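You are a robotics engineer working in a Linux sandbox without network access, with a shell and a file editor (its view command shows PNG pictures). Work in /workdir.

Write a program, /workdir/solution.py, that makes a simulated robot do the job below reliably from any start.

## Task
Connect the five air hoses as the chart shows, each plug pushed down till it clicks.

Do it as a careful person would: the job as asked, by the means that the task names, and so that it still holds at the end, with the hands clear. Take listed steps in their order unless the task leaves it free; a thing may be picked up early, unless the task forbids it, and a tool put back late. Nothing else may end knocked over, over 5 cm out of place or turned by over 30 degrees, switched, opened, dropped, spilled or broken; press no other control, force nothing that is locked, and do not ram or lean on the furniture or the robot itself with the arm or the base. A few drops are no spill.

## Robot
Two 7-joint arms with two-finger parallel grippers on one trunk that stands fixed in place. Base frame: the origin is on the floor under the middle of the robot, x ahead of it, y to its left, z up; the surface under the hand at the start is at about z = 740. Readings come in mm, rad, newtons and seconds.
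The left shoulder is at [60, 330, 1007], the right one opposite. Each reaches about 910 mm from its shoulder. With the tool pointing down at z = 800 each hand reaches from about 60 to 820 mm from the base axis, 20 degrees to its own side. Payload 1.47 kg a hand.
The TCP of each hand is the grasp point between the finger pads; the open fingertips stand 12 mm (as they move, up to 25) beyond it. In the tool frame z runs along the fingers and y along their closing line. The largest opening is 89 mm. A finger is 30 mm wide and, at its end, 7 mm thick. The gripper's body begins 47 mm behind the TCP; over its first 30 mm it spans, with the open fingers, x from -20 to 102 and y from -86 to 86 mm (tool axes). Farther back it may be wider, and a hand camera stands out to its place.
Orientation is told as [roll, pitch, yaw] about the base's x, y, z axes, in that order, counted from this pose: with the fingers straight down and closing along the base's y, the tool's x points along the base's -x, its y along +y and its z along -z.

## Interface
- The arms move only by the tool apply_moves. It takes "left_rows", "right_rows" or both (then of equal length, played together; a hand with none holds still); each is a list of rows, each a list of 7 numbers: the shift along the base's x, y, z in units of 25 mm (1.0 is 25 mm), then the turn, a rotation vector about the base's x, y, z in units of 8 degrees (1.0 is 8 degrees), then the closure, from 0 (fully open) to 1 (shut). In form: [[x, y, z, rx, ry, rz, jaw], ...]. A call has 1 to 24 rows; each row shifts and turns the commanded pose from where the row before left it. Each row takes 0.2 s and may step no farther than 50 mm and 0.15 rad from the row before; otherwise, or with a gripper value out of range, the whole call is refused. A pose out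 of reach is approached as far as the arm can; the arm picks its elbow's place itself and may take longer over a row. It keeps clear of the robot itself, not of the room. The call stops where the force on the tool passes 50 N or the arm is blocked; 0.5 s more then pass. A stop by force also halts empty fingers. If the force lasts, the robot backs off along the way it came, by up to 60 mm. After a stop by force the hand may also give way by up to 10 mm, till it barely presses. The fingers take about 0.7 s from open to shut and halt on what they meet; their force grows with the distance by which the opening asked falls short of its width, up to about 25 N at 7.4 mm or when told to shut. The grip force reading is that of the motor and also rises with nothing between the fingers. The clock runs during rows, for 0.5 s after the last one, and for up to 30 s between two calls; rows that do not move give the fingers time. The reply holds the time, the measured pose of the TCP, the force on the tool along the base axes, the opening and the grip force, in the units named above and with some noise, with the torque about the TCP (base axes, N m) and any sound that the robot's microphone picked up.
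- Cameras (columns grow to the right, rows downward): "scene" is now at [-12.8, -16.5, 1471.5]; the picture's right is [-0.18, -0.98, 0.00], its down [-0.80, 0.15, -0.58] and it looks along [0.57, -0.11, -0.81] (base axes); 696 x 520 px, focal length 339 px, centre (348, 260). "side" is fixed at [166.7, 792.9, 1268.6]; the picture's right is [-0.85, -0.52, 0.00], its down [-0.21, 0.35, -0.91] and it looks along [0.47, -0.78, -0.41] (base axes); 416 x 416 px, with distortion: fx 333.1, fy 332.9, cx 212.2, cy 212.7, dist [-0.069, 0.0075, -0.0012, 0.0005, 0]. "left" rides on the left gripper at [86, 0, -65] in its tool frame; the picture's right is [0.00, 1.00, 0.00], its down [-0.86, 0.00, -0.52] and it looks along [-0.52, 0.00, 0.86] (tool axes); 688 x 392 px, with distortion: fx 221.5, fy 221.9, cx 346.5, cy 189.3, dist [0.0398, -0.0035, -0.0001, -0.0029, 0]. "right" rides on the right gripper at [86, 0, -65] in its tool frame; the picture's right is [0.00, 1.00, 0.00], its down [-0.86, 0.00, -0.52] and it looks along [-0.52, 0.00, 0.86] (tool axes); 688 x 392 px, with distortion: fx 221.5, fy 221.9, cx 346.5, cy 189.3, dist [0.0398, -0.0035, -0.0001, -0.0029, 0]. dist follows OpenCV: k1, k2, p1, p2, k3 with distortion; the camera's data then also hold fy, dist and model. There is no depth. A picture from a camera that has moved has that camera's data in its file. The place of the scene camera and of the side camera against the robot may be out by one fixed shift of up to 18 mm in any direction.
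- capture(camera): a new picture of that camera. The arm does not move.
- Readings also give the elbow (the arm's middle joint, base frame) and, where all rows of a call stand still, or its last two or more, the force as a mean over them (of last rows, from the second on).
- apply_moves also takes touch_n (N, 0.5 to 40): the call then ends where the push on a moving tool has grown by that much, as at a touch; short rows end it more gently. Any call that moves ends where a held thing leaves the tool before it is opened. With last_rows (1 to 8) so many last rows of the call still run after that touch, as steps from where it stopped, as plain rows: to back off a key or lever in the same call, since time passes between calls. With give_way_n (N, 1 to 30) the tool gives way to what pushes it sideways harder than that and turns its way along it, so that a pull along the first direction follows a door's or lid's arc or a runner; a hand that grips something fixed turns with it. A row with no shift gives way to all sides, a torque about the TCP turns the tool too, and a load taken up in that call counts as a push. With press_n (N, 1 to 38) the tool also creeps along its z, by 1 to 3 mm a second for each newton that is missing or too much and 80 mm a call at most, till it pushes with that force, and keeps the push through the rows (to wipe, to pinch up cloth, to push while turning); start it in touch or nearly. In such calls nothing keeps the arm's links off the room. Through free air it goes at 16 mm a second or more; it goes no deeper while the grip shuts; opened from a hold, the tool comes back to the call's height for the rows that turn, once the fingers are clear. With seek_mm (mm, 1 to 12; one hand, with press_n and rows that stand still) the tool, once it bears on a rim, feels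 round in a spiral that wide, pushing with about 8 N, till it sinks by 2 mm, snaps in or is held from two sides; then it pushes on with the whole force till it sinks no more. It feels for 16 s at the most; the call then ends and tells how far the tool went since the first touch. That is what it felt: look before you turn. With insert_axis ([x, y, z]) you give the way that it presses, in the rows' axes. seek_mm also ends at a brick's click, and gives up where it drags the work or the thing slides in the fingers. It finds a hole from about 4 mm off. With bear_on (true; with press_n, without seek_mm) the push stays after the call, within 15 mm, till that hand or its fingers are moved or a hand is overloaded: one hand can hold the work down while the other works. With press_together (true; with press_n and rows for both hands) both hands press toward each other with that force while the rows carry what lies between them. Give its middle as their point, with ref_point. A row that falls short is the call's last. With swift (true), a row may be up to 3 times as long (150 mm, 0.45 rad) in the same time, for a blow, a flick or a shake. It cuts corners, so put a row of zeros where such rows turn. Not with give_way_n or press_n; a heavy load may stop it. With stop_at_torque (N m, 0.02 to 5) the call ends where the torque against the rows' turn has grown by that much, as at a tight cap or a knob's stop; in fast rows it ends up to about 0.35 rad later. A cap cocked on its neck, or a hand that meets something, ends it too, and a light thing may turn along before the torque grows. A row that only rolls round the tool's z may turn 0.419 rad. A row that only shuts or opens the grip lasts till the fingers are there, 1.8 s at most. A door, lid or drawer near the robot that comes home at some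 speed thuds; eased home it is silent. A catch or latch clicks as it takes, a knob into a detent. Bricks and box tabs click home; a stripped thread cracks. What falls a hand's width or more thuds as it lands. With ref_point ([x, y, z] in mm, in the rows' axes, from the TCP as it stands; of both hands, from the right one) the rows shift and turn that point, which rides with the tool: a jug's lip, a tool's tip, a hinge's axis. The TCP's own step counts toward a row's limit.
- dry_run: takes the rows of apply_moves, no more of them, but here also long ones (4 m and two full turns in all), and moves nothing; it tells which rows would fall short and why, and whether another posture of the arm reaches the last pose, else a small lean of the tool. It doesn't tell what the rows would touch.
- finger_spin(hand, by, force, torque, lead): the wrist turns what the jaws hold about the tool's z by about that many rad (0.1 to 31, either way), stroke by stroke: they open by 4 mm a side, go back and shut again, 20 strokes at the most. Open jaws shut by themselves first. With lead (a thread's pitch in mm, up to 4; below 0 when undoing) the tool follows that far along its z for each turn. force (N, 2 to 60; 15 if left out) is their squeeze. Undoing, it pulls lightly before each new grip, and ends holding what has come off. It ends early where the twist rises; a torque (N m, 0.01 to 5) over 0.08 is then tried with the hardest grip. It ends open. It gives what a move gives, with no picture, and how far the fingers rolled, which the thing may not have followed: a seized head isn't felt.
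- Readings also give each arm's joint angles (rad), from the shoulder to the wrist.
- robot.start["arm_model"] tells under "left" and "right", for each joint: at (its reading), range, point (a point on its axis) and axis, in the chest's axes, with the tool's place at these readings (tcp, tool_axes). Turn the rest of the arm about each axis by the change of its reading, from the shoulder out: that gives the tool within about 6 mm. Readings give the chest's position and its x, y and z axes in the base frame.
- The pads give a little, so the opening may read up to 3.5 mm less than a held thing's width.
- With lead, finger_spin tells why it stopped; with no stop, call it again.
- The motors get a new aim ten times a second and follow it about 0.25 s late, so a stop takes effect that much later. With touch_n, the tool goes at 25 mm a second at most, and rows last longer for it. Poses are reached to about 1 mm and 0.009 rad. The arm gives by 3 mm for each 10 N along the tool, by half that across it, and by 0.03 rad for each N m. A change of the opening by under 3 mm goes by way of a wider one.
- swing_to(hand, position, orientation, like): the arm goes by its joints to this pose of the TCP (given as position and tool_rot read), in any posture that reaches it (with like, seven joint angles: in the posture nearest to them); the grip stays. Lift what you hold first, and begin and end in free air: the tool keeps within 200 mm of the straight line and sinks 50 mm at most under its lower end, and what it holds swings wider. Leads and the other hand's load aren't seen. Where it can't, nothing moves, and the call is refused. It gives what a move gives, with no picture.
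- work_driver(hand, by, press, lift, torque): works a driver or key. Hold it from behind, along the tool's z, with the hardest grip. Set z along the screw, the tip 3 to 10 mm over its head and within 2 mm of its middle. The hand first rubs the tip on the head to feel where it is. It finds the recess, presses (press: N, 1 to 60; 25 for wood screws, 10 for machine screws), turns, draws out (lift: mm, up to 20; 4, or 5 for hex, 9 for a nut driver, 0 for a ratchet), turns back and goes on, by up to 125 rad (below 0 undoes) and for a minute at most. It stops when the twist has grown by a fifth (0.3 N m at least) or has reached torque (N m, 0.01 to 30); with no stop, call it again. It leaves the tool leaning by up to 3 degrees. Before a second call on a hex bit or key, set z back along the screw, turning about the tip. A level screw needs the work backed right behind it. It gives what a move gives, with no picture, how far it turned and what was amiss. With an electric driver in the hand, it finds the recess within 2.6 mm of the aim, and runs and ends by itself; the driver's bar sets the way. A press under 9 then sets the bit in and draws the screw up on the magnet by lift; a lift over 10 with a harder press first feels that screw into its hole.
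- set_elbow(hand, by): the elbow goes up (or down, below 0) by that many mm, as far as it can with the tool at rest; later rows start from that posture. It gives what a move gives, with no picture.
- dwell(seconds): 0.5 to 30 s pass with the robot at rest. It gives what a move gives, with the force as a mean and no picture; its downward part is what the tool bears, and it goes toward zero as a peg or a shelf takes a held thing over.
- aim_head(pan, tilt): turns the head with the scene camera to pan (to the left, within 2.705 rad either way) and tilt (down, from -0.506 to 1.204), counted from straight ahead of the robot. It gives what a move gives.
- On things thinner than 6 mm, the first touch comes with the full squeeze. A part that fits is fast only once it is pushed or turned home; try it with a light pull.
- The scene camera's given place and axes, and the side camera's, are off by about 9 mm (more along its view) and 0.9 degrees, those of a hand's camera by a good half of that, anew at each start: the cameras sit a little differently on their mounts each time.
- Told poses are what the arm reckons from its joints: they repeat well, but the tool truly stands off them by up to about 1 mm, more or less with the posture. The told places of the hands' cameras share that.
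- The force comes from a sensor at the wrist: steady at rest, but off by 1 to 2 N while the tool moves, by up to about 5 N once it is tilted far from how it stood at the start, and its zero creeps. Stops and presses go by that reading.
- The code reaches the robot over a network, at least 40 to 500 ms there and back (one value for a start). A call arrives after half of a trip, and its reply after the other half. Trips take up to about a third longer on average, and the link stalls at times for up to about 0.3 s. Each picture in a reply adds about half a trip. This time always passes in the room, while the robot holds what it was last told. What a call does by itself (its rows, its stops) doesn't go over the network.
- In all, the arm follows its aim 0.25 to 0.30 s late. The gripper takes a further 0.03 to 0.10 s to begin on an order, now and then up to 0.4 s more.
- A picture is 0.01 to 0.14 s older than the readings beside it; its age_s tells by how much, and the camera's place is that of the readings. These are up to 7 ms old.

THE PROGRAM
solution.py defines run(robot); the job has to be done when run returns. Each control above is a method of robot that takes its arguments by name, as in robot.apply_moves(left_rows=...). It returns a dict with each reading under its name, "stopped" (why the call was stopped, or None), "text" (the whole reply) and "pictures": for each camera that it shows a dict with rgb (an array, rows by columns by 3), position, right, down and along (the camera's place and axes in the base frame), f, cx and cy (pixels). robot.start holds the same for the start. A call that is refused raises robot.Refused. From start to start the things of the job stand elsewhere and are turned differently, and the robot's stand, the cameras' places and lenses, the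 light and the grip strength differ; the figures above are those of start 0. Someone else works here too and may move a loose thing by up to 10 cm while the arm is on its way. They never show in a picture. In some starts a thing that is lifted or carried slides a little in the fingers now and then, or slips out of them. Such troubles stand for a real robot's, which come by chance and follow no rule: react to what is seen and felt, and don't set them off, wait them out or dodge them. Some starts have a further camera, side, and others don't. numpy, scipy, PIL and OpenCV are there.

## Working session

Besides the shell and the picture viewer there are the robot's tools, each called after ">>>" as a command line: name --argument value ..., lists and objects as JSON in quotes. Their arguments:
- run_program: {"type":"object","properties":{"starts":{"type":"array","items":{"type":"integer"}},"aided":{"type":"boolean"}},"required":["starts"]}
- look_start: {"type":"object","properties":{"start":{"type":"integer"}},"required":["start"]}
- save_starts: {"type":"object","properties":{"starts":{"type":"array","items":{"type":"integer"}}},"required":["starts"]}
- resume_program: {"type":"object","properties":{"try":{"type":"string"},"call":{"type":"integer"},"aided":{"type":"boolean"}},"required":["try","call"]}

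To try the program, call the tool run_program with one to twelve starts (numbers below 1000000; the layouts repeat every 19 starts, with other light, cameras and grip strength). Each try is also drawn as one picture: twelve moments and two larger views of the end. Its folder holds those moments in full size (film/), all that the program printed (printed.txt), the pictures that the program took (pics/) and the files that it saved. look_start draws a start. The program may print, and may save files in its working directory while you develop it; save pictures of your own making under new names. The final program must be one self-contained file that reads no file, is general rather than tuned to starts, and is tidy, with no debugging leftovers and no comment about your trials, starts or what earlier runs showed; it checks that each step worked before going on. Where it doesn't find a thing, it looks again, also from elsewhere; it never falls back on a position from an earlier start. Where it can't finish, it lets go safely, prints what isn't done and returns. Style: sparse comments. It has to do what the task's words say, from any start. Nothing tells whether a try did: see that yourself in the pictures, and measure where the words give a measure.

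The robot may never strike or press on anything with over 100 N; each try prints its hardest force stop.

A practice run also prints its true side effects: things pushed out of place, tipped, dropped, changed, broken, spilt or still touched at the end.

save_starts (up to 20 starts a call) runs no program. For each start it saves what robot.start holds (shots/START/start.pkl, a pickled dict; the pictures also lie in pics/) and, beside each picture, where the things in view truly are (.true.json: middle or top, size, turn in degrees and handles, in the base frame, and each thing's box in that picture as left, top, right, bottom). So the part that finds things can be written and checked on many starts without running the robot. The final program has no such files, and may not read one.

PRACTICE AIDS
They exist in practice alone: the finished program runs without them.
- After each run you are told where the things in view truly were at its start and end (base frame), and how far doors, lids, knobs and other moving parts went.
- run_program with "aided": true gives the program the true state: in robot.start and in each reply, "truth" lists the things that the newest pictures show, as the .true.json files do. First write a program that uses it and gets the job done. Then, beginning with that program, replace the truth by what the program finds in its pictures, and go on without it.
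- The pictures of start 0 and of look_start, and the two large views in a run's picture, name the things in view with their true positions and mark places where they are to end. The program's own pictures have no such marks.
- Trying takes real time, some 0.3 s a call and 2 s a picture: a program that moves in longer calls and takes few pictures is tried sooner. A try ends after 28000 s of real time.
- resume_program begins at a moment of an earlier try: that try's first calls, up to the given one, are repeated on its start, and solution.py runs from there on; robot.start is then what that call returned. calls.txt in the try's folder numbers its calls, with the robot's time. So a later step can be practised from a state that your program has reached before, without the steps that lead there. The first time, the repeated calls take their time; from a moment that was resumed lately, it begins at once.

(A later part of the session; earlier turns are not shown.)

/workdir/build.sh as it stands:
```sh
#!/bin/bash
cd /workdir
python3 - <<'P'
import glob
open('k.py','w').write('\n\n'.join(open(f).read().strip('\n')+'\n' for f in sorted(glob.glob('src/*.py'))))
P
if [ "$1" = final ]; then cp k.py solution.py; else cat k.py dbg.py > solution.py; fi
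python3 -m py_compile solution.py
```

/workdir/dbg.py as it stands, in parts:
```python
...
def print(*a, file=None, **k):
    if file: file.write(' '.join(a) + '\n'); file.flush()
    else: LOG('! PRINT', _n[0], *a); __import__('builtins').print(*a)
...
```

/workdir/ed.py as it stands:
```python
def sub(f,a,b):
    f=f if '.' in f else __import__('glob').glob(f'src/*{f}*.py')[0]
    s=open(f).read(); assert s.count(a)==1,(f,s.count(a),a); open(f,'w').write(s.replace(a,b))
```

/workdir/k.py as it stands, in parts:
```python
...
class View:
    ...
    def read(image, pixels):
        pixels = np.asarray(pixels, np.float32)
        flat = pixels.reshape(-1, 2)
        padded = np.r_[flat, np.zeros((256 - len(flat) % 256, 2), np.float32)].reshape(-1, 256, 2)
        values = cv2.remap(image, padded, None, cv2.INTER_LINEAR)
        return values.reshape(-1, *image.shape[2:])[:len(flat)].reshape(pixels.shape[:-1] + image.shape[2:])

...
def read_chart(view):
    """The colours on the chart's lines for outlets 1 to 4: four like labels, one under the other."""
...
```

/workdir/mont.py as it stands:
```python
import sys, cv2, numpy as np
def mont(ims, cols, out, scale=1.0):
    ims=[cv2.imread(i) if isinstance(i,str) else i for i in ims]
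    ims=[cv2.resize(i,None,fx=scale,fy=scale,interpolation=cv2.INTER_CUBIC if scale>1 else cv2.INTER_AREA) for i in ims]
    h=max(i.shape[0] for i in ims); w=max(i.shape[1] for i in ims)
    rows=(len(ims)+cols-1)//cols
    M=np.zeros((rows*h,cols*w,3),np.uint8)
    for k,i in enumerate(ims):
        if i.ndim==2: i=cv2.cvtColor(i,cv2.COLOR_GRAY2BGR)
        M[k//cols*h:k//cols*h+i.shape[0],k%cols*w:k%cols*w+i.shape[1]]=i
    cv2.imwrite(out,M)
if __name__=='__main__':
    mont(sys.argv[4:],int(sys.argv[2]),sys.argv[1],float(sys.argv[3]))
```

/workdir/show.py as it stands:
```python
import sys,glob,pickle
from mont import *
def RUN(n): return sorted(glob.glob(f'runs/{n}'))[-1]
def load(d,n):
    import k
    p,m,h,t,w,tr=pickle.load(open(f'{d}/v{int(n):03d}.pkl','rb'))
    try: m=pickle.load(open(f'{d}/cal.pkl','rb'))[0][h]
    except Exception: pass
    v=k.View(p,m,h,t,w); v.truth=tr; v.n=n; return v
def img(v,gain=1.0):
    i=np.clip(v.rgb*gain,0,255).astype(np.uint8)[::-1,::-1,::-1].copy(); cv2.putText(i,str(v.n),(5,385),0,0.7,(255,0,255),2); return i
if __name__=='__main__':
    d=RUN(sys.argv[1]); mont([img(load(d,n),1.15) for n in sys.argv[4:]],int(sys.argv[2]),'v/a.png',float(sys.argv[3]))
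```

View /workdir/v/a.png

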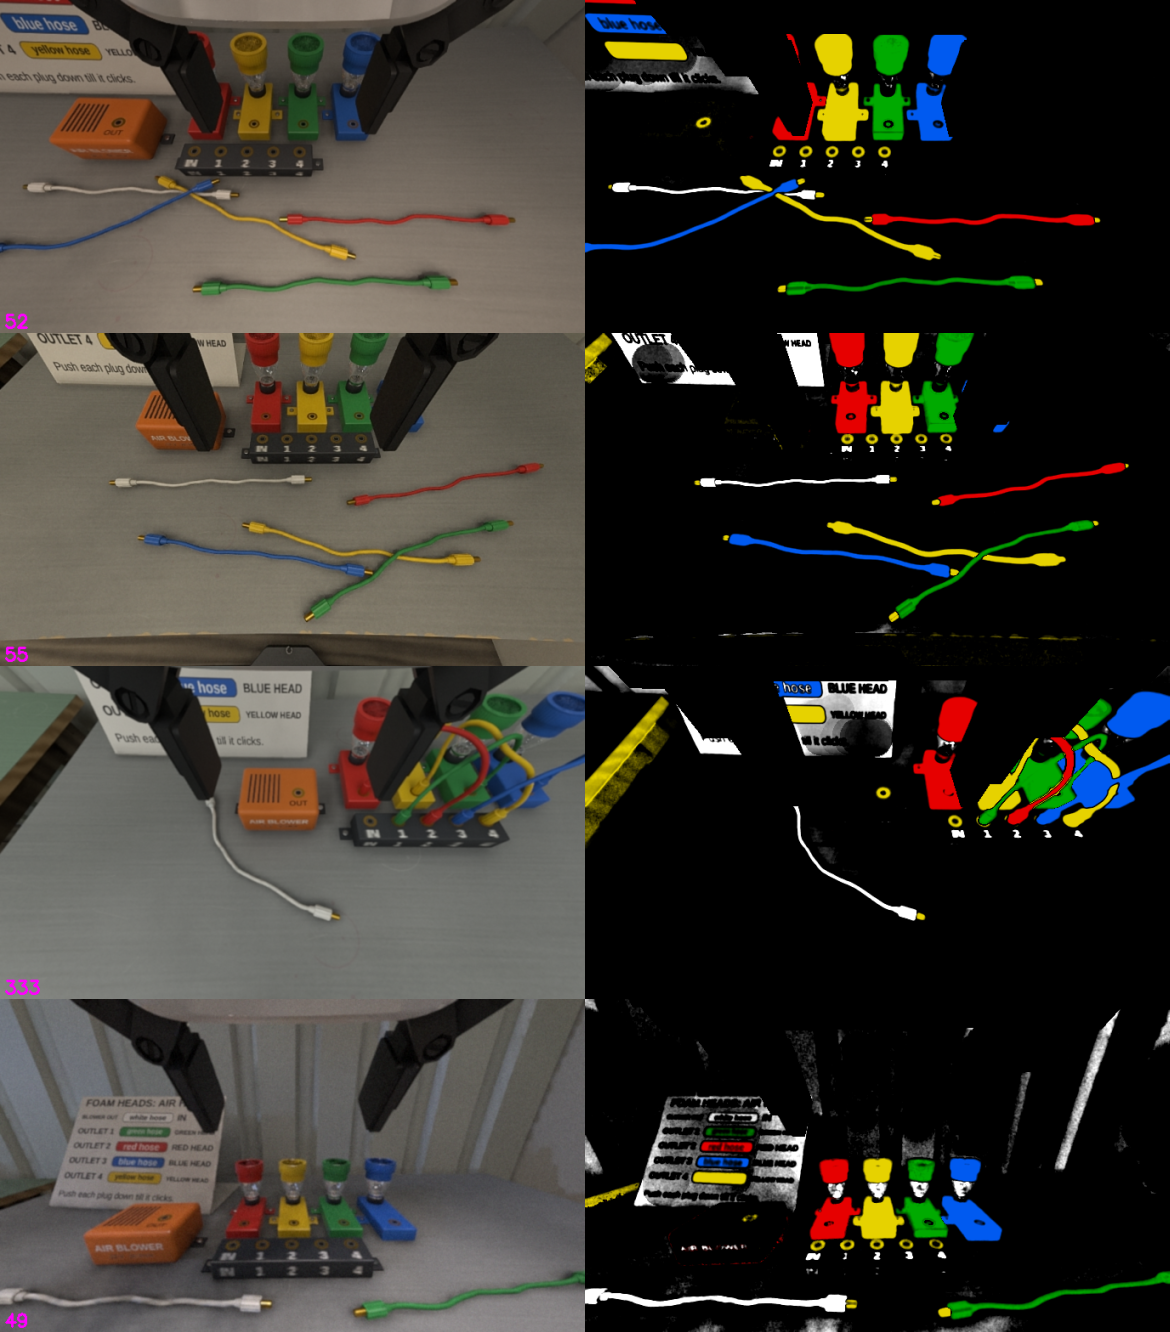

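```bash
cd /workdir && python3 - <<'P'
from ed import sub
sub('chart','''    mask = cv2.morphologyEx(np.uint8(view[colour] * view["clear"] > 0.25), cv2.MORPH_CLOSE, np.ones((5, 5)))
    for contour in cv2.findContours(mask, cv2.RETR_EXTERNAL, cv2.CHAIN_APPROX_SIMPLE)[0]:
        middle, size, _ = cv2.minAreaRect(contour)
        short, long = sorted(size)
        if long > 25 and 2.5 * short < long < 14 * short and cv2.contourArea(contour) > 0.6 * long * short:
            yield (*middle, long)
''','''    for level in (0.05, 0.25, 0.6):
        mask = cv2.morphologyEx(np.uint8(view[colour] * view["clear"] > level), cv2.MORPH_CLOSE, np.ones((5, 5)))
        for contour in cv2.findContours(mask, cv2.RETR_EXTERNAL, cv2.CHAIN_APPROX_SIMPLE)[0]:
            middle, size, _ = cv2.minAreaRect(contour)
            short, long = sorted(size)
            if long > 25 and 2.5 * short < long < 14 * short and cv2.contourArea(contour) > 0.6 * long * short:
                yield (*middle, long)
''')
P
./build.sh; cat > t9.py <<'P'
import k,glob,re,time
from show import *
for d in sorted(glob.glob('runs/00[67]_*')):
    Ls=open(d+'/log.txt').read().split('\n'); out=[]
    for i,l in enumerate(Ls):
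        if l.startswith('CAL'):
            for x in Ls[i+1:]:
                if x.startswith(('>','!')): break
                if 'LOOK' in x:
                    n=int(x.split()[0]); t=time.time(); r=k.read_chart(load(d,n)); out.append((n,r and ''.join(c[0] for c in r),round(time.time()-t,2)))
    print(d,out)
P
python3 t9.py; time python3 takes.py 7 white
```

```text
runs/006_start16 []
runs/007_start0 [(51, 'grby', 0.03)]
runs/007_start1 [(51, 'grby', 0.02)]
runs/007_start10 [(49, 'grby', 0.03)]
runs/007_start11 [(51, 'grby', 0.03)]
runs/007_start2 [(49, 'grby', 0.03)]
runs/007_start3 [(51, 'grby', 0.03), (54, 'grby', 0.03), (57, 'grby', 0.03), (62, 'grby', 0.03)]
runs/007_start4 [(51, 'grby', 0.03)]
runs/007_start5 [(53, 'grby', 0.03)]
runs/007_start6 [(51, 'grby', 0.03)]
runs/007_start7 [(49, 'grby', 0.03)]
runs/007_start8 [(49, 'grby', 0.03), (52, 'grby', 0.03), (55, 'grby', 0.03), (58, None, 0.03), (105, 'grby', 0.03), (108, 'grby', 0.03), (111, 'grby', 0.03), (114, None, 0.03), (163, 'grby', 0.03), (166, 'grby', 0.03), (169, 'grby', 0.03), (172, None, 0.03)]
runs/007_start9 [(49, 'grby', 0.03)]
1 303 w G (0, -8) err [-1  2  1] dip -5/0 m 0.96 clr 1 fingers met some
1 340 w G (0, 8) err [-1  2  1] dip 41/38 m 0.96 clr 5 ok
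11 249 w G (0, -8) err [ 1 -1  1] dip -1/0 m 0.96 clr 5 fingers met some
11 326 w G (0, -16) err [ 1 -2  1] dip 1/0 m 0.94 clr 7 fingers met some
11 342 w G (0, -16) err [ 1 -1  0] dip -0/0 m 0.95 clr 7 fingers met some
2 520 w G (0, -8) err [1 0 1] dip -3/0 m 0.93 clr 5 ok
2 541 w P (12, 0) err [1 0 0] dip 51/52 m 0.92 clr 2 ok
3 340 w P (12, 155) err [-4  0 -3] dip 53/58 m 0.35 clr -0 plug is no longe
3 354 w P (12, -25) err [-1  1 -1] dip 62/58 m 0.91 clr -1 ok
4 293 w P (-20, 0) err [-1 -1  1] dip 2/0 m 0.93 clr 2 ok
4 312 w G (0, 0) err [-2 -1  0] dip -3/0 m 0.96 clr 9 ok
5 350 w P (-4, 0) err [-1  1  1] dip 2/0 m 0.89 clr 8 ok
5 371 w G (0, 0) err [-4  1  0] dip -1/0 m 0.94 clr 7 ok
6 263 w P (-4, 0) err [-2  1  2] dip 2/0 m 0.90 clr 8 ok
6 282 w G (0, -8) err [0 1 0] dip -3/0 m 0.94 clr 8 ok
6 303 w P (-4, 0) err [-1  1  1] dip 19/18 m 0.96 clr 4 ok
7 296 w P (-45, 0) err [0 2 1] dip 2/0 m 0.95 clr 2 ok
7 336 w G (25, -8) err [-1  1  0] dip 63/59 m 0.92 clr 2 ok
9 360 w P (-4, 0) err [-1  2  1] dip 1/0 m 0.85 clr 7 ok
9 380 w G (0, 0) err [-1  1  0] dip -1/0 m 0.96 clr 6 ok
9 401 w G (25, 16) err [0 0 0] dip 19/17 m 0.94 clr -2 ok
9 429 w P (-4, 25) err [-1  2  3] dip 22/10 m 0.88 clr 4 ok
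9 448 w G (0, 8) err [-3  0 -1] dip 9/11 m 0.95 clr 7 ok
white [1.9 2.8 4.7] [0.35 0.9  0.95]
real	0m10.461s
user	0m18.180s
sys	0m0.199s
```

```bash
cd /workdir && python3 presses.py 7; grep -A6 -m3 '> press' runs/007_start2/log.txt | cut -c1-330; grep -B1 -A3 'seek_mm' runs/007_start2/calls.txt | cut -c1-400 | head -30
```

```text
0 191 ('r', [-1, 2, 19], 1, [0.9, 0.7, -0.9]) ('r', [1, -1, 3], 4, [0.1, -0.3, -5.6]) kkkk
1 278 ('r', [1, -1, 17], 5, [-0.2, -0.6, 1.9]) ('r', [2, 0, 5], 7, [0.0, -0.5, 0.3]) kS.
10 116 ('y', [1, 0, 18], 6, [-1.2, 0.3, 1.5]) ('y', [2, 0, 3], 5, [-0.2, 0.1, 0.4]) kk..
10 232 ('y', [-1, 0, 20], 15, [-1.4, 0.3, -2.1]) ('y', [1, 0, 8], 45, [-1.8, 0.3, -7.5]) ....
10 276 ('y', [-2, -1, 22], 16, [-0.9, -0.4, -4.6]) ('y', [-3, 5, 11], 27, [0.2, -0.9, -5.5]) ....
10 328 ('g', [-1, 1, 13], 12, [2.9, 1.1, 3.6]) ('g', [-1, -5, 8], 43, [0.2, -0.2, 3.4]) .k..
10 361 ('g', [0, -2, 16], 8, [0.8, -1.6, 1.8]) ('g', [2, 1, 4], 7, [1.7, 0.2, -2.0]) kk.k
10 470 ('g', [-4, -1, 15], 3, [3.5, -0.2, 0.2]) ('g', [3, 0, 5], 9, [3.3, -0.2, -3.6]) kS.
11 107 ('y', [-1, 0, 15], 5, [3.3, 0.8, 3.8]) ('y', [3, 0, 5], 7, [2.9, 0.8, 2.3]) kS.
11 231 ('r', [2, 0, 18], 7, [-0.7, 0.5, 2.5]) ('r', [3, 0, 5], 8, [-0.6, 1.0, -0.8]) kS.
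11 270 ('w', [3, -3, 19], 15, [-1.3, -1.0, 1.1]) ('w', [3, 0, 5], 7, [-1.6, 0.8, -3.0]) kk.k
11 300 ('w', [3, 0, 19], 4, [-1.4, 0.7, 1.2]) ('w', [4, -1, 5], 11, [-1.3, 1.7, -2.9]) kk.k
11 384 ('w', [2, 0, 20], 5, [-1.1, 0.4, 0.5]) ('w', [3, 0, 5], 9, [-0.9, 0.9, -0.8]) kS.
2 212 ('y', [3, 2, 18], 13, [-0.5, 0.8, 2.6]) ('y', [8, 0, 6], 25, [0.6, 0.5, -1.4]) k...
2 243 ('g', [0, 1, 19], 0, [1.0, 0.2, 0.5]) ('g', [3, 1, 4], 8, [1.9, -0.3, -0.8]) kk.k
2 287 ('g', [1, -1, 18], 8, [0.4, -1.4, 1.4]) ('g', [2, 1, 4], 7, [1.2, 0.3, -1.9]) kk..
2 316 ('g', [1, 3, 18], 15, [-0.5, 2.3, 1.1]) ('g', [2, 3, 11], 7, [-0.5, -1.1, -2.5]) ..k.
2 407 ('b', [0, 2, 17], 2, [0.5, 0.8, 0.6]) ('b', [3, 0, 5], 8, [1.0, 0.6, -1.7]) kkk.
2 500 ('r', [2, 0, 19], 7, [-0.4, 0.1, 1.6]) ('r', [4, 0, 6], 10, [-1.2, 0.3, -1.6]) kkS.
4 337 ('w', [1, -1, 19], 3, [-2.1, 0.1, 0.5]) ('w', [3, 0, 4], 7, [-2.3, 0.7, -2.3]) kk.k
5 89 ('y', [2, -2, 19], 5, [-3.2, -0.4, 1.3]) ('y', [4, -2, 5], 11, [-1.7, -0.8, 0.1]) kk.k
6 326 ('w', [2, 0, 18], 4, [-0.7, 0.3, 1.9]) ('w', [1, 0, 2], 4, [0.3, -0.1, 0.9]) kkS.
7 66 ('y', [2, -2, 17], 6, [-2.0, -1.9, 2.0]) ('y', [7, 0, 13], 2, [-4.2, -1.2, 0.7]) ...k
7 118 ('y', [2, 0, 17], 7, [-1.1, -0.4, 1.2]) ('y', [3, 0, 5], 10, [-0.5, -0.3, -0.6]) kk.k
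7 272 ('r', [2, 0, 18], 7, [-2.0, -0.4, 1.7]) ('r', [3, 0, 5], 8, [-1.7, -0.5, 0.7]) kk.S.
7 340 ('w', [2, 1, 19], 4, [-1.9, -0.5, 1.1]) ('w', [3, 0, 4], 8, [-1.0, -0.3, 0.1]) kS.
9 209 ('g', [1, 1, 18], 5, [-1.8, 1.0, 0.9]) ('g', [2, 0, 4], 5, [-2.3, 1.5, 0.3]) kk.k
9 405 ('w', [0, 5, 18], 16, [0.0, 3.7, -0.2]) ('w', [2, 7, 3], 63, [1.0, 0.7, -8.3]) k...
9 452 ('w', [0, 4, 16], 9, [1.1, 3.3, 1.5]) ('w', [3, 0, 4], 8, [1.1, 1.6, -0.4]) kS.
96 125
tilt [ 2.   6.5 15. ] ih err [[0.7, 0.5, 0.6], [1.8, 1.2, 1.6], [3.2, 3.1, 3.7]] slide [0.4 1.2 2.3 5. ]
> press 85
  86 ap l 137.10 [726.8,51.9,819.0] [-0.0,-0.58,-0.35] [-0.5,1.69,1.65,1.57,-2.08,1.22,-2.37] [-0.1,-0.4,-0.7] w 16.00 y[745.0,46.0,795.0]t2 ih[-4.5,0.7,28.0]  
  87 ap l 141.30 [726.6,51.2,797.9] [-0.0,-0.64,-0.35] [-0.53,1.7,1.58,1.6,-2.14,1.11,-2.33] [-0.8,-0.3,1.0] w 16.00 y[745.0,45.0,776.0]t1 ih[-4.2,0.7,26.6] 20 4 HEARD snap it sank and bears again, or is held from two sides; the commanded pose is now the measured one
  88 ap l 142.60 [726.6,51.2,797.8] [-0.0,-0.64,-0.35] [-0.53,1.7,1.58,1.6,-2.14,1.12,-2.33] [-0.5,-0.3,-0.4] w 26.90 y[745.0,45.0,776.0]t1 ih[-4.3,0.7,26.5]  
  89 ap l 145.60 [628.0,86.9,969.2] [-0.0,-0.64,-0.35] [-0.78,1.5,1.87,2.0,-1.87,1.4,-2.25] [-0.1,-0.4,-0.6] w 26.90  
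> find_ends 89 yellow['4']
  91 ap l 148.30 [571.4,-112.8,970.8] [0.0,-0.08,0.0] [0.21,1.28,1.75,0.91,-1.53,1.86,-2.0] [0.4,0.3,-0.1] w 88.70  
--
> press 212
  213 ap l 353.90 [665.3,-40.8,824.8] [0.0,-0.58,-0.0] [0.82,0.74,-0.28,1.62,-0.44,0.36,-2.11] [-0.6,0.1,-0.2] w 16.00 y[681.0,-40.0,800.0]t13 ih[-1.1,0.8,26.8]  
  214 ap l 359.40 [670.7,-42.6,808.2] [0.0,-0.71,0.0] [0.97,0.83,-0.49,1.65,-0.56,0.19,-1.89] [-1.1,0.5,0.7] w 15.60 y[686.0,-42.0,788.0]t25 ih[0.0,0.5,22.8] 20 4  it sank and bears again, or is held from two sides; the commanded pose is now the measured one
  215 ap l 360.90 [664.8,-40.9,824.8] [-0.0,-0.57,-0.0] [0.79,0.74,-0.25,1.62,-0.46,0.37,-2.11] [-0.5,-0.1,-0.2] w 15.60 y[678.0,-41.0,803.0]t28 ih[-0.9,0.1,23.0]  
  216 ap l 379.00 [668.0,-34.5,808.3] [-0.01,-0.57,-0.0] [0.76,0.76,-0.23,1.62,-0.49,0.33,-2.09] [-3.5,-1.0,7.3] w 15.60 y[679.0,-34.0,789.0]t50 ih[-0.4,0.7,19.7] 26 7  
  217 ap l 380.80 [659.3,-38.1,817.6] [0.0,-0.57,0.0] [0.79,0.74,-0.24,1.63,-0.5,0.36,-2.06] [-0.6,-0.3,-0.6] w 15.60 y[671.0,-37.0,798.0]t50 ih[-0.8,1.0,20.3]  
  218 ap l 398.90 [659.6,-45.2,807.8] [0.0,-0.59,0.0] [0.8,0.77,-0.25,1.61,-0.55,0.35,-2.0] [3.2,1.0,7.2] w 15.60 y[671.0,-44.0,789.0]t50 ih[-0.7,1.1,19.5] 26 5  
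--
> press 243
  244 ap r 469.70 [727.7,-55.6,819.0] [0.0,-0.58,0.35] [0.66,0.78,-0.28,1.64,0.55,0.2,2.8] [0.1,-1.0,0.3] w 16.00 g[745.0,-49.0,795.0]t0 ih[-4.0,0.2,27.7]  
  245 ap r 474.40 [729.6,-55.1,801.5] [-0.01,-0.68,0.35] [0.59,0.81,-0.15,1.68,0.62,-0.02,2.7] [-2.3,-2.0,2.5] w 16.00 g[748.0,-49.0,780.0]t8 ih[-3.1,-0.3,26.4] 20 4  it sank and bears again, or is held from two sides; the commanded pose is now the measured one
  246 ap r 476.30 [728.2,-54.8,818.6] [-0.0,-0.57,0.34] [0.68,0.78,-0.31,1.62,0.57,0.22,2.8] [0.1,-0.9,0.6] w 16.00 g[745.0,-49.0,795.0]t6 ih[-3.8,-0.2,26.9]  
  247 ap r 482.60 [729.0,-55.5,794.7] [-0.0,-0.76,0.34] [0.48,0.83,0.0,1.7,0.65,-0.18,2.61] [-0.9,-2.3,1.6] w 15.60 g[747.0,-49.0,778.0]t7 ih[-4.1,0.2,22.8] 26 7  it sank and bears again, or is held from two sides; the commanded pose is now the measured one
  248 ap r 484.50 [721.8,-57.2,818.1] [0.0,-0.57,0.35] [0.7,0.77,-0.32,1.66,0.62,0.2,2.75] [0.0,-1.0,0.5] w 15.60 g[738.0,-51.0,797.0]t4 ih[-4.7,0.3,24.6]  
  249 ap r 502.60 [727.5,-60.9,804.8] [0.0,-0.59,0.34] [0.67,0.8,-0.28,1.64,0.66,0.17,2.7] [0.9,2.2,7.6] w 15.60 g[741.0,-56.0,786.0]t33 ih[-3.2,-0.1,21.1] 26 5  
```

```bash
cd /workdir; for a in "10 232" "10 276" "10 328" "11 270" "2 212" "2 316" "9 405"; do set -- $a; echo "== $a"; ./L 7 $1 $(( $2 - 10 )) $(( $2 + 1 )) | grep -v '^>' | grep -v ' w 60\| w 59\| sw \| dry \|REFUSED' | cut -c1-230; done; head -c 600 runs/007_start2/calls.txt; python3 -c "
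import pickle; s=pickle.load(open('shots/0/start.pkl','rb')); print(list(s))"
```

```text
== 10 232
< find_ends Plug([522.2,-51.6,748.3] way 150 dip 3 m 0.97) err 2
PLAN right Grasp (0, 8) Plug([522.2,-51.6,748.3] way 150 dip 3 m 0.97) cost 73.88 73.88 [[563,-98,823,169,54],[602,-142,832,180,90],[677,-142,817,180,90]] tail [524.8,-53.1,748.5]
229 ap r [542.2,-60.5,781.9] F[0.9,2.0,-1.7] w 26.80 y[524.0,-52.0,748.0]t90 ih[-15.8,1.3,34.2]
230 ap r [542.3,-60.3,771.2] F[-0.7,1.2,4.5] w 26.40 y[524.0,-54.0,750.0]t99 ih[-6.2,-0.8,25.8] 8
231 ap r [542.7,-59.3,771.4] F[1.4,3.6,3.6] w 16.40 y[526.0,-52.0,750.0]t98 ih[-7.0,0.7,25.1]
< take Plug([522.5,-51.6,749.3] way 151 dip 5 m 0.99) err 2 held [-5.4,-0.0,28.1]
232 ap r [657.5,-143.8,834.7] F[-0.9,-1.5,-0.6] w 16.40 y[678.0,-143.0,814.0]t15 ih[-7.4,0.7,26.0]
233 ap r [657.2,-142.2,823.2] F[-1.0,-1.5,-0.6] w 16.40 y[677.0,-142.0,802.0]t15 ih[-6.8,0.3,26.0]
== 10 276
< find_ends Plug([518.9,-56.5,747.9] way 156 dip -0 m 0.98) err 1
PLAN right Grasp (0, 0) Plug([518.9,-56.5,747.9] way 156 dip -0 m 0.98) cost 222.75 281.69 [[562,-100,822,168,52],[602,-142,832,180,90],[677,-142,817,180,90]] tail [521.6,-57.7,747.9]
273 ap r [539.2,-65.8,781.5] F[0.9,1.6,-2.0] w 26.80 y[521.0,-57.0,749.0]t94 ih[-16.4,0.7,32.8]
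274 ap r [539.2,-65.5,766.9] F[0.9,1.7,-1.4] w 26.80 y[522.0,-58.0,751.0]t103 ih[-3.7,-0.1,22.0] 8
275 ap r [539.3,-65.7,767.1] F[0.6,2.1,-1.7] w 16.00 y[522.0,-58.0,751.0]t103 ih[-3.7,0.1,22.3]
< take Plug([518.5,-56.4,748.4] way 156 dip 3 m 0.99) err 2 held [-3.6,-0.0,26.6]
276 ap r [659.4,-141.2,837.4] F[-1.2,-1.4,-1.1] w 16.00 y[675.0,-141.0,818.0]t16 ih[-4.2,0.2,22.2]
277 ap r [660.3,-142.7,823.0] F[-1.1,-1.7,-1.0] w 16.00 y[676.0,-143.0,804.0]t16 ih[-4.5,-0.4,22.0]
== 10 328
PLAN right Grasp (0, 16) Plug([556.7,36.2,749.3] way -83 dip 11 m 0.93) cost 103.66 103.66 [[507,-125,820,-67,57],[602,-150,826,-170,90],[744,-150,811,-170,90]] tail [582.2,-16.6,750.0]
324 ap r [550.5,55.8,782.9] F[0.1,-1.5,0.3] w 26.80 g[557.0,36.0,749.0]t79 ih[-13.5,1.5,35.4]
325 ap r [550.3,55.4,768.2] F[0.0,-1.5,0.1] w 26.80 g[557.0,30.0,749.0]t82 ih[0.7,3.3,29.8] 8
326 ap r [550.2,55.4,768.3] F[-0.2,-1.4,1.0] w 15.60 g[559.0,31.0,750.0]t73 ih[1.3,1.1,29.1]
< take Plug([555.9,35.2,749.0] way -84 dip 8 m 0.97) err 1 held [-2.4,-0.0,26.1]
327 ap r [571.2,-152.3,846.8] F[-2.2,0.3,-0.9] w 17.20 g[581.0,-145.0,817.0]t5 ih[0.9,1.4,29.6]
328 ap r [728.6,-152.6,831.2] F[-0.8,-1.2,-0.2] w 17.20 g[743.0,-149.0,803.0]t11 ih[1.1,0.9,29.2]
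329 ap r [728.5,-152.7,817.1] F[-1.1,-1.2,-0.2] w 17.20 g[744.0,-149.0,789.0]t12 ih[0.5,1.1,29.7]
== 11 270
PLAN left Grasp (0, -16) Plug([517.5,445.4,747.9] way 91 dip 1 m 0.97) cost 87.62 87.62 [[409,475,820,75,57],[504,412,862,180,90],[616,312,847,180,90]] tail [489.9,203.1,750.0]
266 ap l [514.5,421.8,781.1] F[0.1,-0.3,-0.1] w 27.00 w[516.0,446.0,748.0]t90 ih[-15.6,-5.2,35.7]
267 ap l [513.5,421.6,767.8] F[0.1,0.0,-0.6] w 27.00 w[516.0,446.0,748.0]t90 ih[-4.3,-4.1,28.6] 8
268 ap l [513.2,421.7,767.6] F[0.0,-0.3,-0.4] w 17.10 w[517.0,446.0,748.0]t90 ih[-4.0,-2.8,28.7]
< take Plug([517.2,444.6,749.4] way 90 dip 2 m 0.97) err 2 held [-3.4,0.0,27.3]
269 ap l [485.5,411.9,883.0] F[-0.2,0.2,-0.2] w 16.70 w[505.0,410.0,859.0]t15 ih[-4.8,-1.8,28.2]
270 ap l [598.8,312.0,868.6] F[0.7,0.2,-0.1] w 16.70 w[618.0,310.0,845.0]t15 ih[-4.8,-1.9,27.7]
271 ap l [598.6,310.9,853.3] F[-0.1,-0.3,-0.3] w 16.70 w[618.0,310.0,829.0]t15 ih[-4.7,-1.0,28.4]
== 2 212
< find_ends Plug([523.6,-47.6,749.9] way -160 dip 16 m 0.98) err 1
PLAN left Grasp (0, 8) Plug([523.6,-47.6,749.9] way -160 dip 16 m 0.98) cost 44.05 44.16 [[565,-44,824,-166,60],[603,-41,833,-180,90],[678,-41,818,-180,90]] tail [526.3,-46.6,750.8]
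209 ap l [539.1,-40.7,786.6] F[-0.6,-0.2,-0.5] w 26.90 y[523.0,-48.0,750.0]t73 ih[-10.1,1.2,37.2]
210 ap l [539.1,-41.0,771.5] F[-0.5,-0.7,-0.4] w 26.90 y[523.0,-48.0,749.0]t83 ih[-1.6,1.4,26.0] 8
211 ap l [539.2,-40.9,771.6] F[-0.3,-0.6,-0.5] w 16.00 y[523.0,-49.0,749.0]t83 ih[-1.2,0.5,26.4]
< take Plug([523.3,-47.7,751.0] way -160 dip 19 m 0.99) err 1 held [-0.6,0.0,24.2]
212 ap l [664.5,-40.8,837.2] F[-0.4,-0.4,-0.5] w 16.00 y[680.0,-40.0,812.0]t14 ih[-1.0,0.8,27.1]
213 ap l [665.3,-40.8,824.8] F[-0.6,0.1,-0.2] w 16.00 y[681.0,-40.0,800.0]t13 ih[-1.1,0.8,26.8]
== 2 316
PLAN right Grasp (0, 16) Plug([626.6,-262.0,749.1] way -115 dip -5 m 0.95) cost 25.22 49.48 [[617,-204,820,-129,50],[603,-149,827,-160,90],[745,-49,812,-160,90]] tail [570.4,29.5,750.0]
312 ap r [634.4,-236.7,778.1] F[2.6,-1.5,-3.9] w 26.90 g[626.0,-263.0,750.0]t99 ih[-18.5,4.0,32.9]
313 ap r [636.4,-234.8,766.2] F[-0.5,-3.9,2.9] w 26.90 g[626.0,-263.0,750.0]t98 ih[-6.0,5.8,30.8] 8
314 ap r [635.7,-234.1,766.4] F[3.2,-1.8,1.0] w 16.30 g[628.0,-262.0,750.0]t96 ih[-6.5,2.8,30.3]
< take Plug([626.7,-261.6,750.7] way -116 dip -13 m 0.96) err 2 held [-5.8,0.0,29.6]
315 ap r [629.9,-123.4,840.7] F[-0.5,-0.9,0.3] w 16.30 g[650.0,-113.0,815.0]t14 ih[-6.9,3.1,31.2]
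316 ap r [725.2,-55.8,834.0] F[-0.5,-1.0,0.6] w 16.30 g[745.0,-46.0,809.0]t15 ih[-6.5,2.4,30.4]
317 ap r [726.0,-56.7,819.2] F[-0.3,-0.9,0.7] w 16.30 g[746.0,-47.0,794.0]t15 ih[-6.3,2.3,30.7]
== 9 405
< find_ends Plug([608.0,210.4,750.7] way -165 dip 20 m 0.97) err 2
PLAN left Grasp (25, 16) Plug([608.0,210.4,750.7] way -165 dip 20 m 0.97) cost 76.93 106.25 [[607,201,824,-165,63],[603,192,832,-180,90],[678,192,817,-180,90]] tail [610.7,211.1,751.8]
402 ap l [619.4,222.0,789.7] F[0.1,-0.7,0.6] w 26.50 w[609.0,209.0,750.0]t73 ih[-12.7,8.3,38.3]
403 ap l [618.6,222.2,775.6] F[-0.3,-0.6,0.6] w 26.50 w[609.0,209.0,750.0]t73 ih[-6.2,2.1,27.4] 8
404 ap l [618.7,222.1,775.7] F[-0.2,-1.0,0.9] w 16.70 w[609.0,210.0,750.0]t74 ih[-6.3,3.1,27.0]
< take Plug([608.6,209.4,750.8] way -166 dip 20 m 0.97) err 1 held [-6.2,-0.0,27.6]
405 ap l [658.3,192.6,837.1] F[0.2,-0.8,-0.6] w 16.70 w[679.0,196.0,814.0]t15 ih[-6.2,3.4,28.2]
406 ap l [658.0,193.3,822.7] F[0.2,-1.3,-0.6] w 16.70 w[678.0,197.0,800.0]t16 ih[-6.2,3.7,27.4]
1 1.7 s swing_to
2 2.1 s capture
3 4.0 s swing_to
4 4.3 s capture
5 5.2 s dry_run
6 8.8 s apply_moves
7 9.2 s dry_run
8 11.6 s apply_moves
9 12.0 s capture
10 12.5 s dry_run
11 14.4 s apply_moves
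12 14.9 s capture
13 15.4 s dry_run
14 18.0 s apply_moves
15 18.4 s capture
16 18.9 s dry_run
17 21.9 s apply_moves
18 22.3 s capture
19 22.9 s capture
20 23.5 s dry_run
21 26.8 s apply_moves
22 27.1 s capture
23 27.7 s dry_run
24 30.0 s apply_moves
25 30.3 s capture
26 30.9 s dry_run
27 34.4 s apply_moves
28 34.8 s dry_run
29 38.3 s apply_moves
30 38.6 s capture
31 39.2 s dry_run
32 41.1 s apply_move['stopped', 'text', 'clock', 'left_position', 'left_tool_rot', 'left_wrist_force', 'left_ft_torque', 'left_grip_width', 'left_grip_force', 'left_joint angles', 'left_elbow', 'right_position', 'right_tool_rot', 'right_wrist_force', 'right_ft_torque', 'right_grip_width', 'right_grip_force', 'right_joint angles', 'right_elbow', 'chest position', 'chest axes', 'head pan, tilt', 'pictures', 'arm_model']
```

```bash
cd /workdir && cat > sk.py <<'P'
import re,sys,glob,numpy as np
from ast import literal_eval as E
S={}
for d in sorted(glob.glob(f'runs/{int(sys.argv[1]):03d}_*')):
    Ls=open(d+'/log.txt').read().split('\n')
    for i,l in enumerate(Ls):
        if l.startswith('PLAN'): st=E(re.search(r'(\(.*?\))',l)[1])
        if l.startswith('< take'): held=E(l.split('held ')[1])
        if l.startswith('> press'):
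            m=re.search(r'w ([\d.]+) (\w)(\[[^\]]*\])t(\d+) ih(\[[^\]]*\])',Ls[i+1])
            if m: S.setdefault((abs(st[0]),abs(st[1])),[]).append((int(m[4]),float(m[1]),round(E(m[5])[1]*(np.sign(st[1]) or 1),1),'S' if 'snap' in Ls[i+2] else '.'))
for k,v in sorted(S.items()): print(k,len(v),' '.join(f'{a}/{c}{d}' for a,b,c,d in sorted(v)))
P
python3 sk.py 7; grep -n "prior\|in_hand" src_v1/*.py | head
```

```text
(0, 0) 87 0/0.7S 0/1.1S 0/-0.2S 0/-0.0S 0/1.2S 0/0.2. 1/-1.1S 1/0.5S 1/0.3S 1/-0.1S 1/0.3S 1/0.8S 1/-0.8S 1/-0.8S 1/-0.4S 1/0.2S 1/0.3S 1/0.4S 1/0.6S 1/0.7. 1/-0.7S 1/-0.1S 1/0.4S 1/0.5S 1/0.6S 1/0.8S 1/1.3S 1/-0.8S 1/-0.6S 1/-0.5S 1/-0.2S 1/0.0S 1/0.1S 1/0.1S 1/0.3S 1/0.6S 1/0.7S 1/0.8S 1/0.8S 1/-0.4S 1/-0.2S 1/0.5S 1/0.6S 2/-0.2S 2/-0.1S 2/0.2S 2/-1.6S 2/-0.3S 2/1.7S 2/-0.3S 2/-0.0S 2/0.1S 2/0.3S 2/0.3S 2/0.6S 2/0.7S 2/0.8. 3/-0.6S 3/-0.2. 3/0.5S 3/1.2S 3/-0.8S 3/0.2S 3/0.1S 3/-0.9S 4/0.3. 4/-0.6S 4/0.4S 4/-0.5S 4/0.5S 4/-0.5S 4/-0.3S 5/-0.6. 5/0.7S 5/-0.4. 5/1.0. 5/0.4. 5/0.8. 6/0.4S 6/-0.4S 6/-0.5S 6/0.3. 7/0.1. 7/0.5. 7/-0.4. 7/-0.4. 16/-0.4.
(0, 8) 12 2/-0.7S 3/1.0S 5/0.2S 5/1.4S 5/-0.0S 7/1.0S 7/1.2S 7/1.3S 8/1.4. 9/3.3. 13/0.8. 15/0.3.
(0, 16) 12 4/-0.7. 6/1.9. 6/0.4S 7/2.3S 8/-0.5S 8/1.6. 9/1.5S 9/1.2S 12/1.1. 14/2.6S 15/2.3. 15/1.0.
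(25, 0) 8 0/-0.6S 1/-0.4S 1/0.3S 2/0.9S 2/0.5S 3/0.6S 3/0.1. 5/0.8S
(25, 8) 3 4/0.5. 5/-0.0S 8/1.2S
(25, 16) 3 5/0.4S 15/3.1S 16/3.7.
src_v1/f_plug.py:78:def fit_plug(views, colour, plug, prior=None):
src_v1/f_plug.py:92:            return np.concatenate([w.difference(p, blur) for w in windows] + [(prior or resting)(p)])
```

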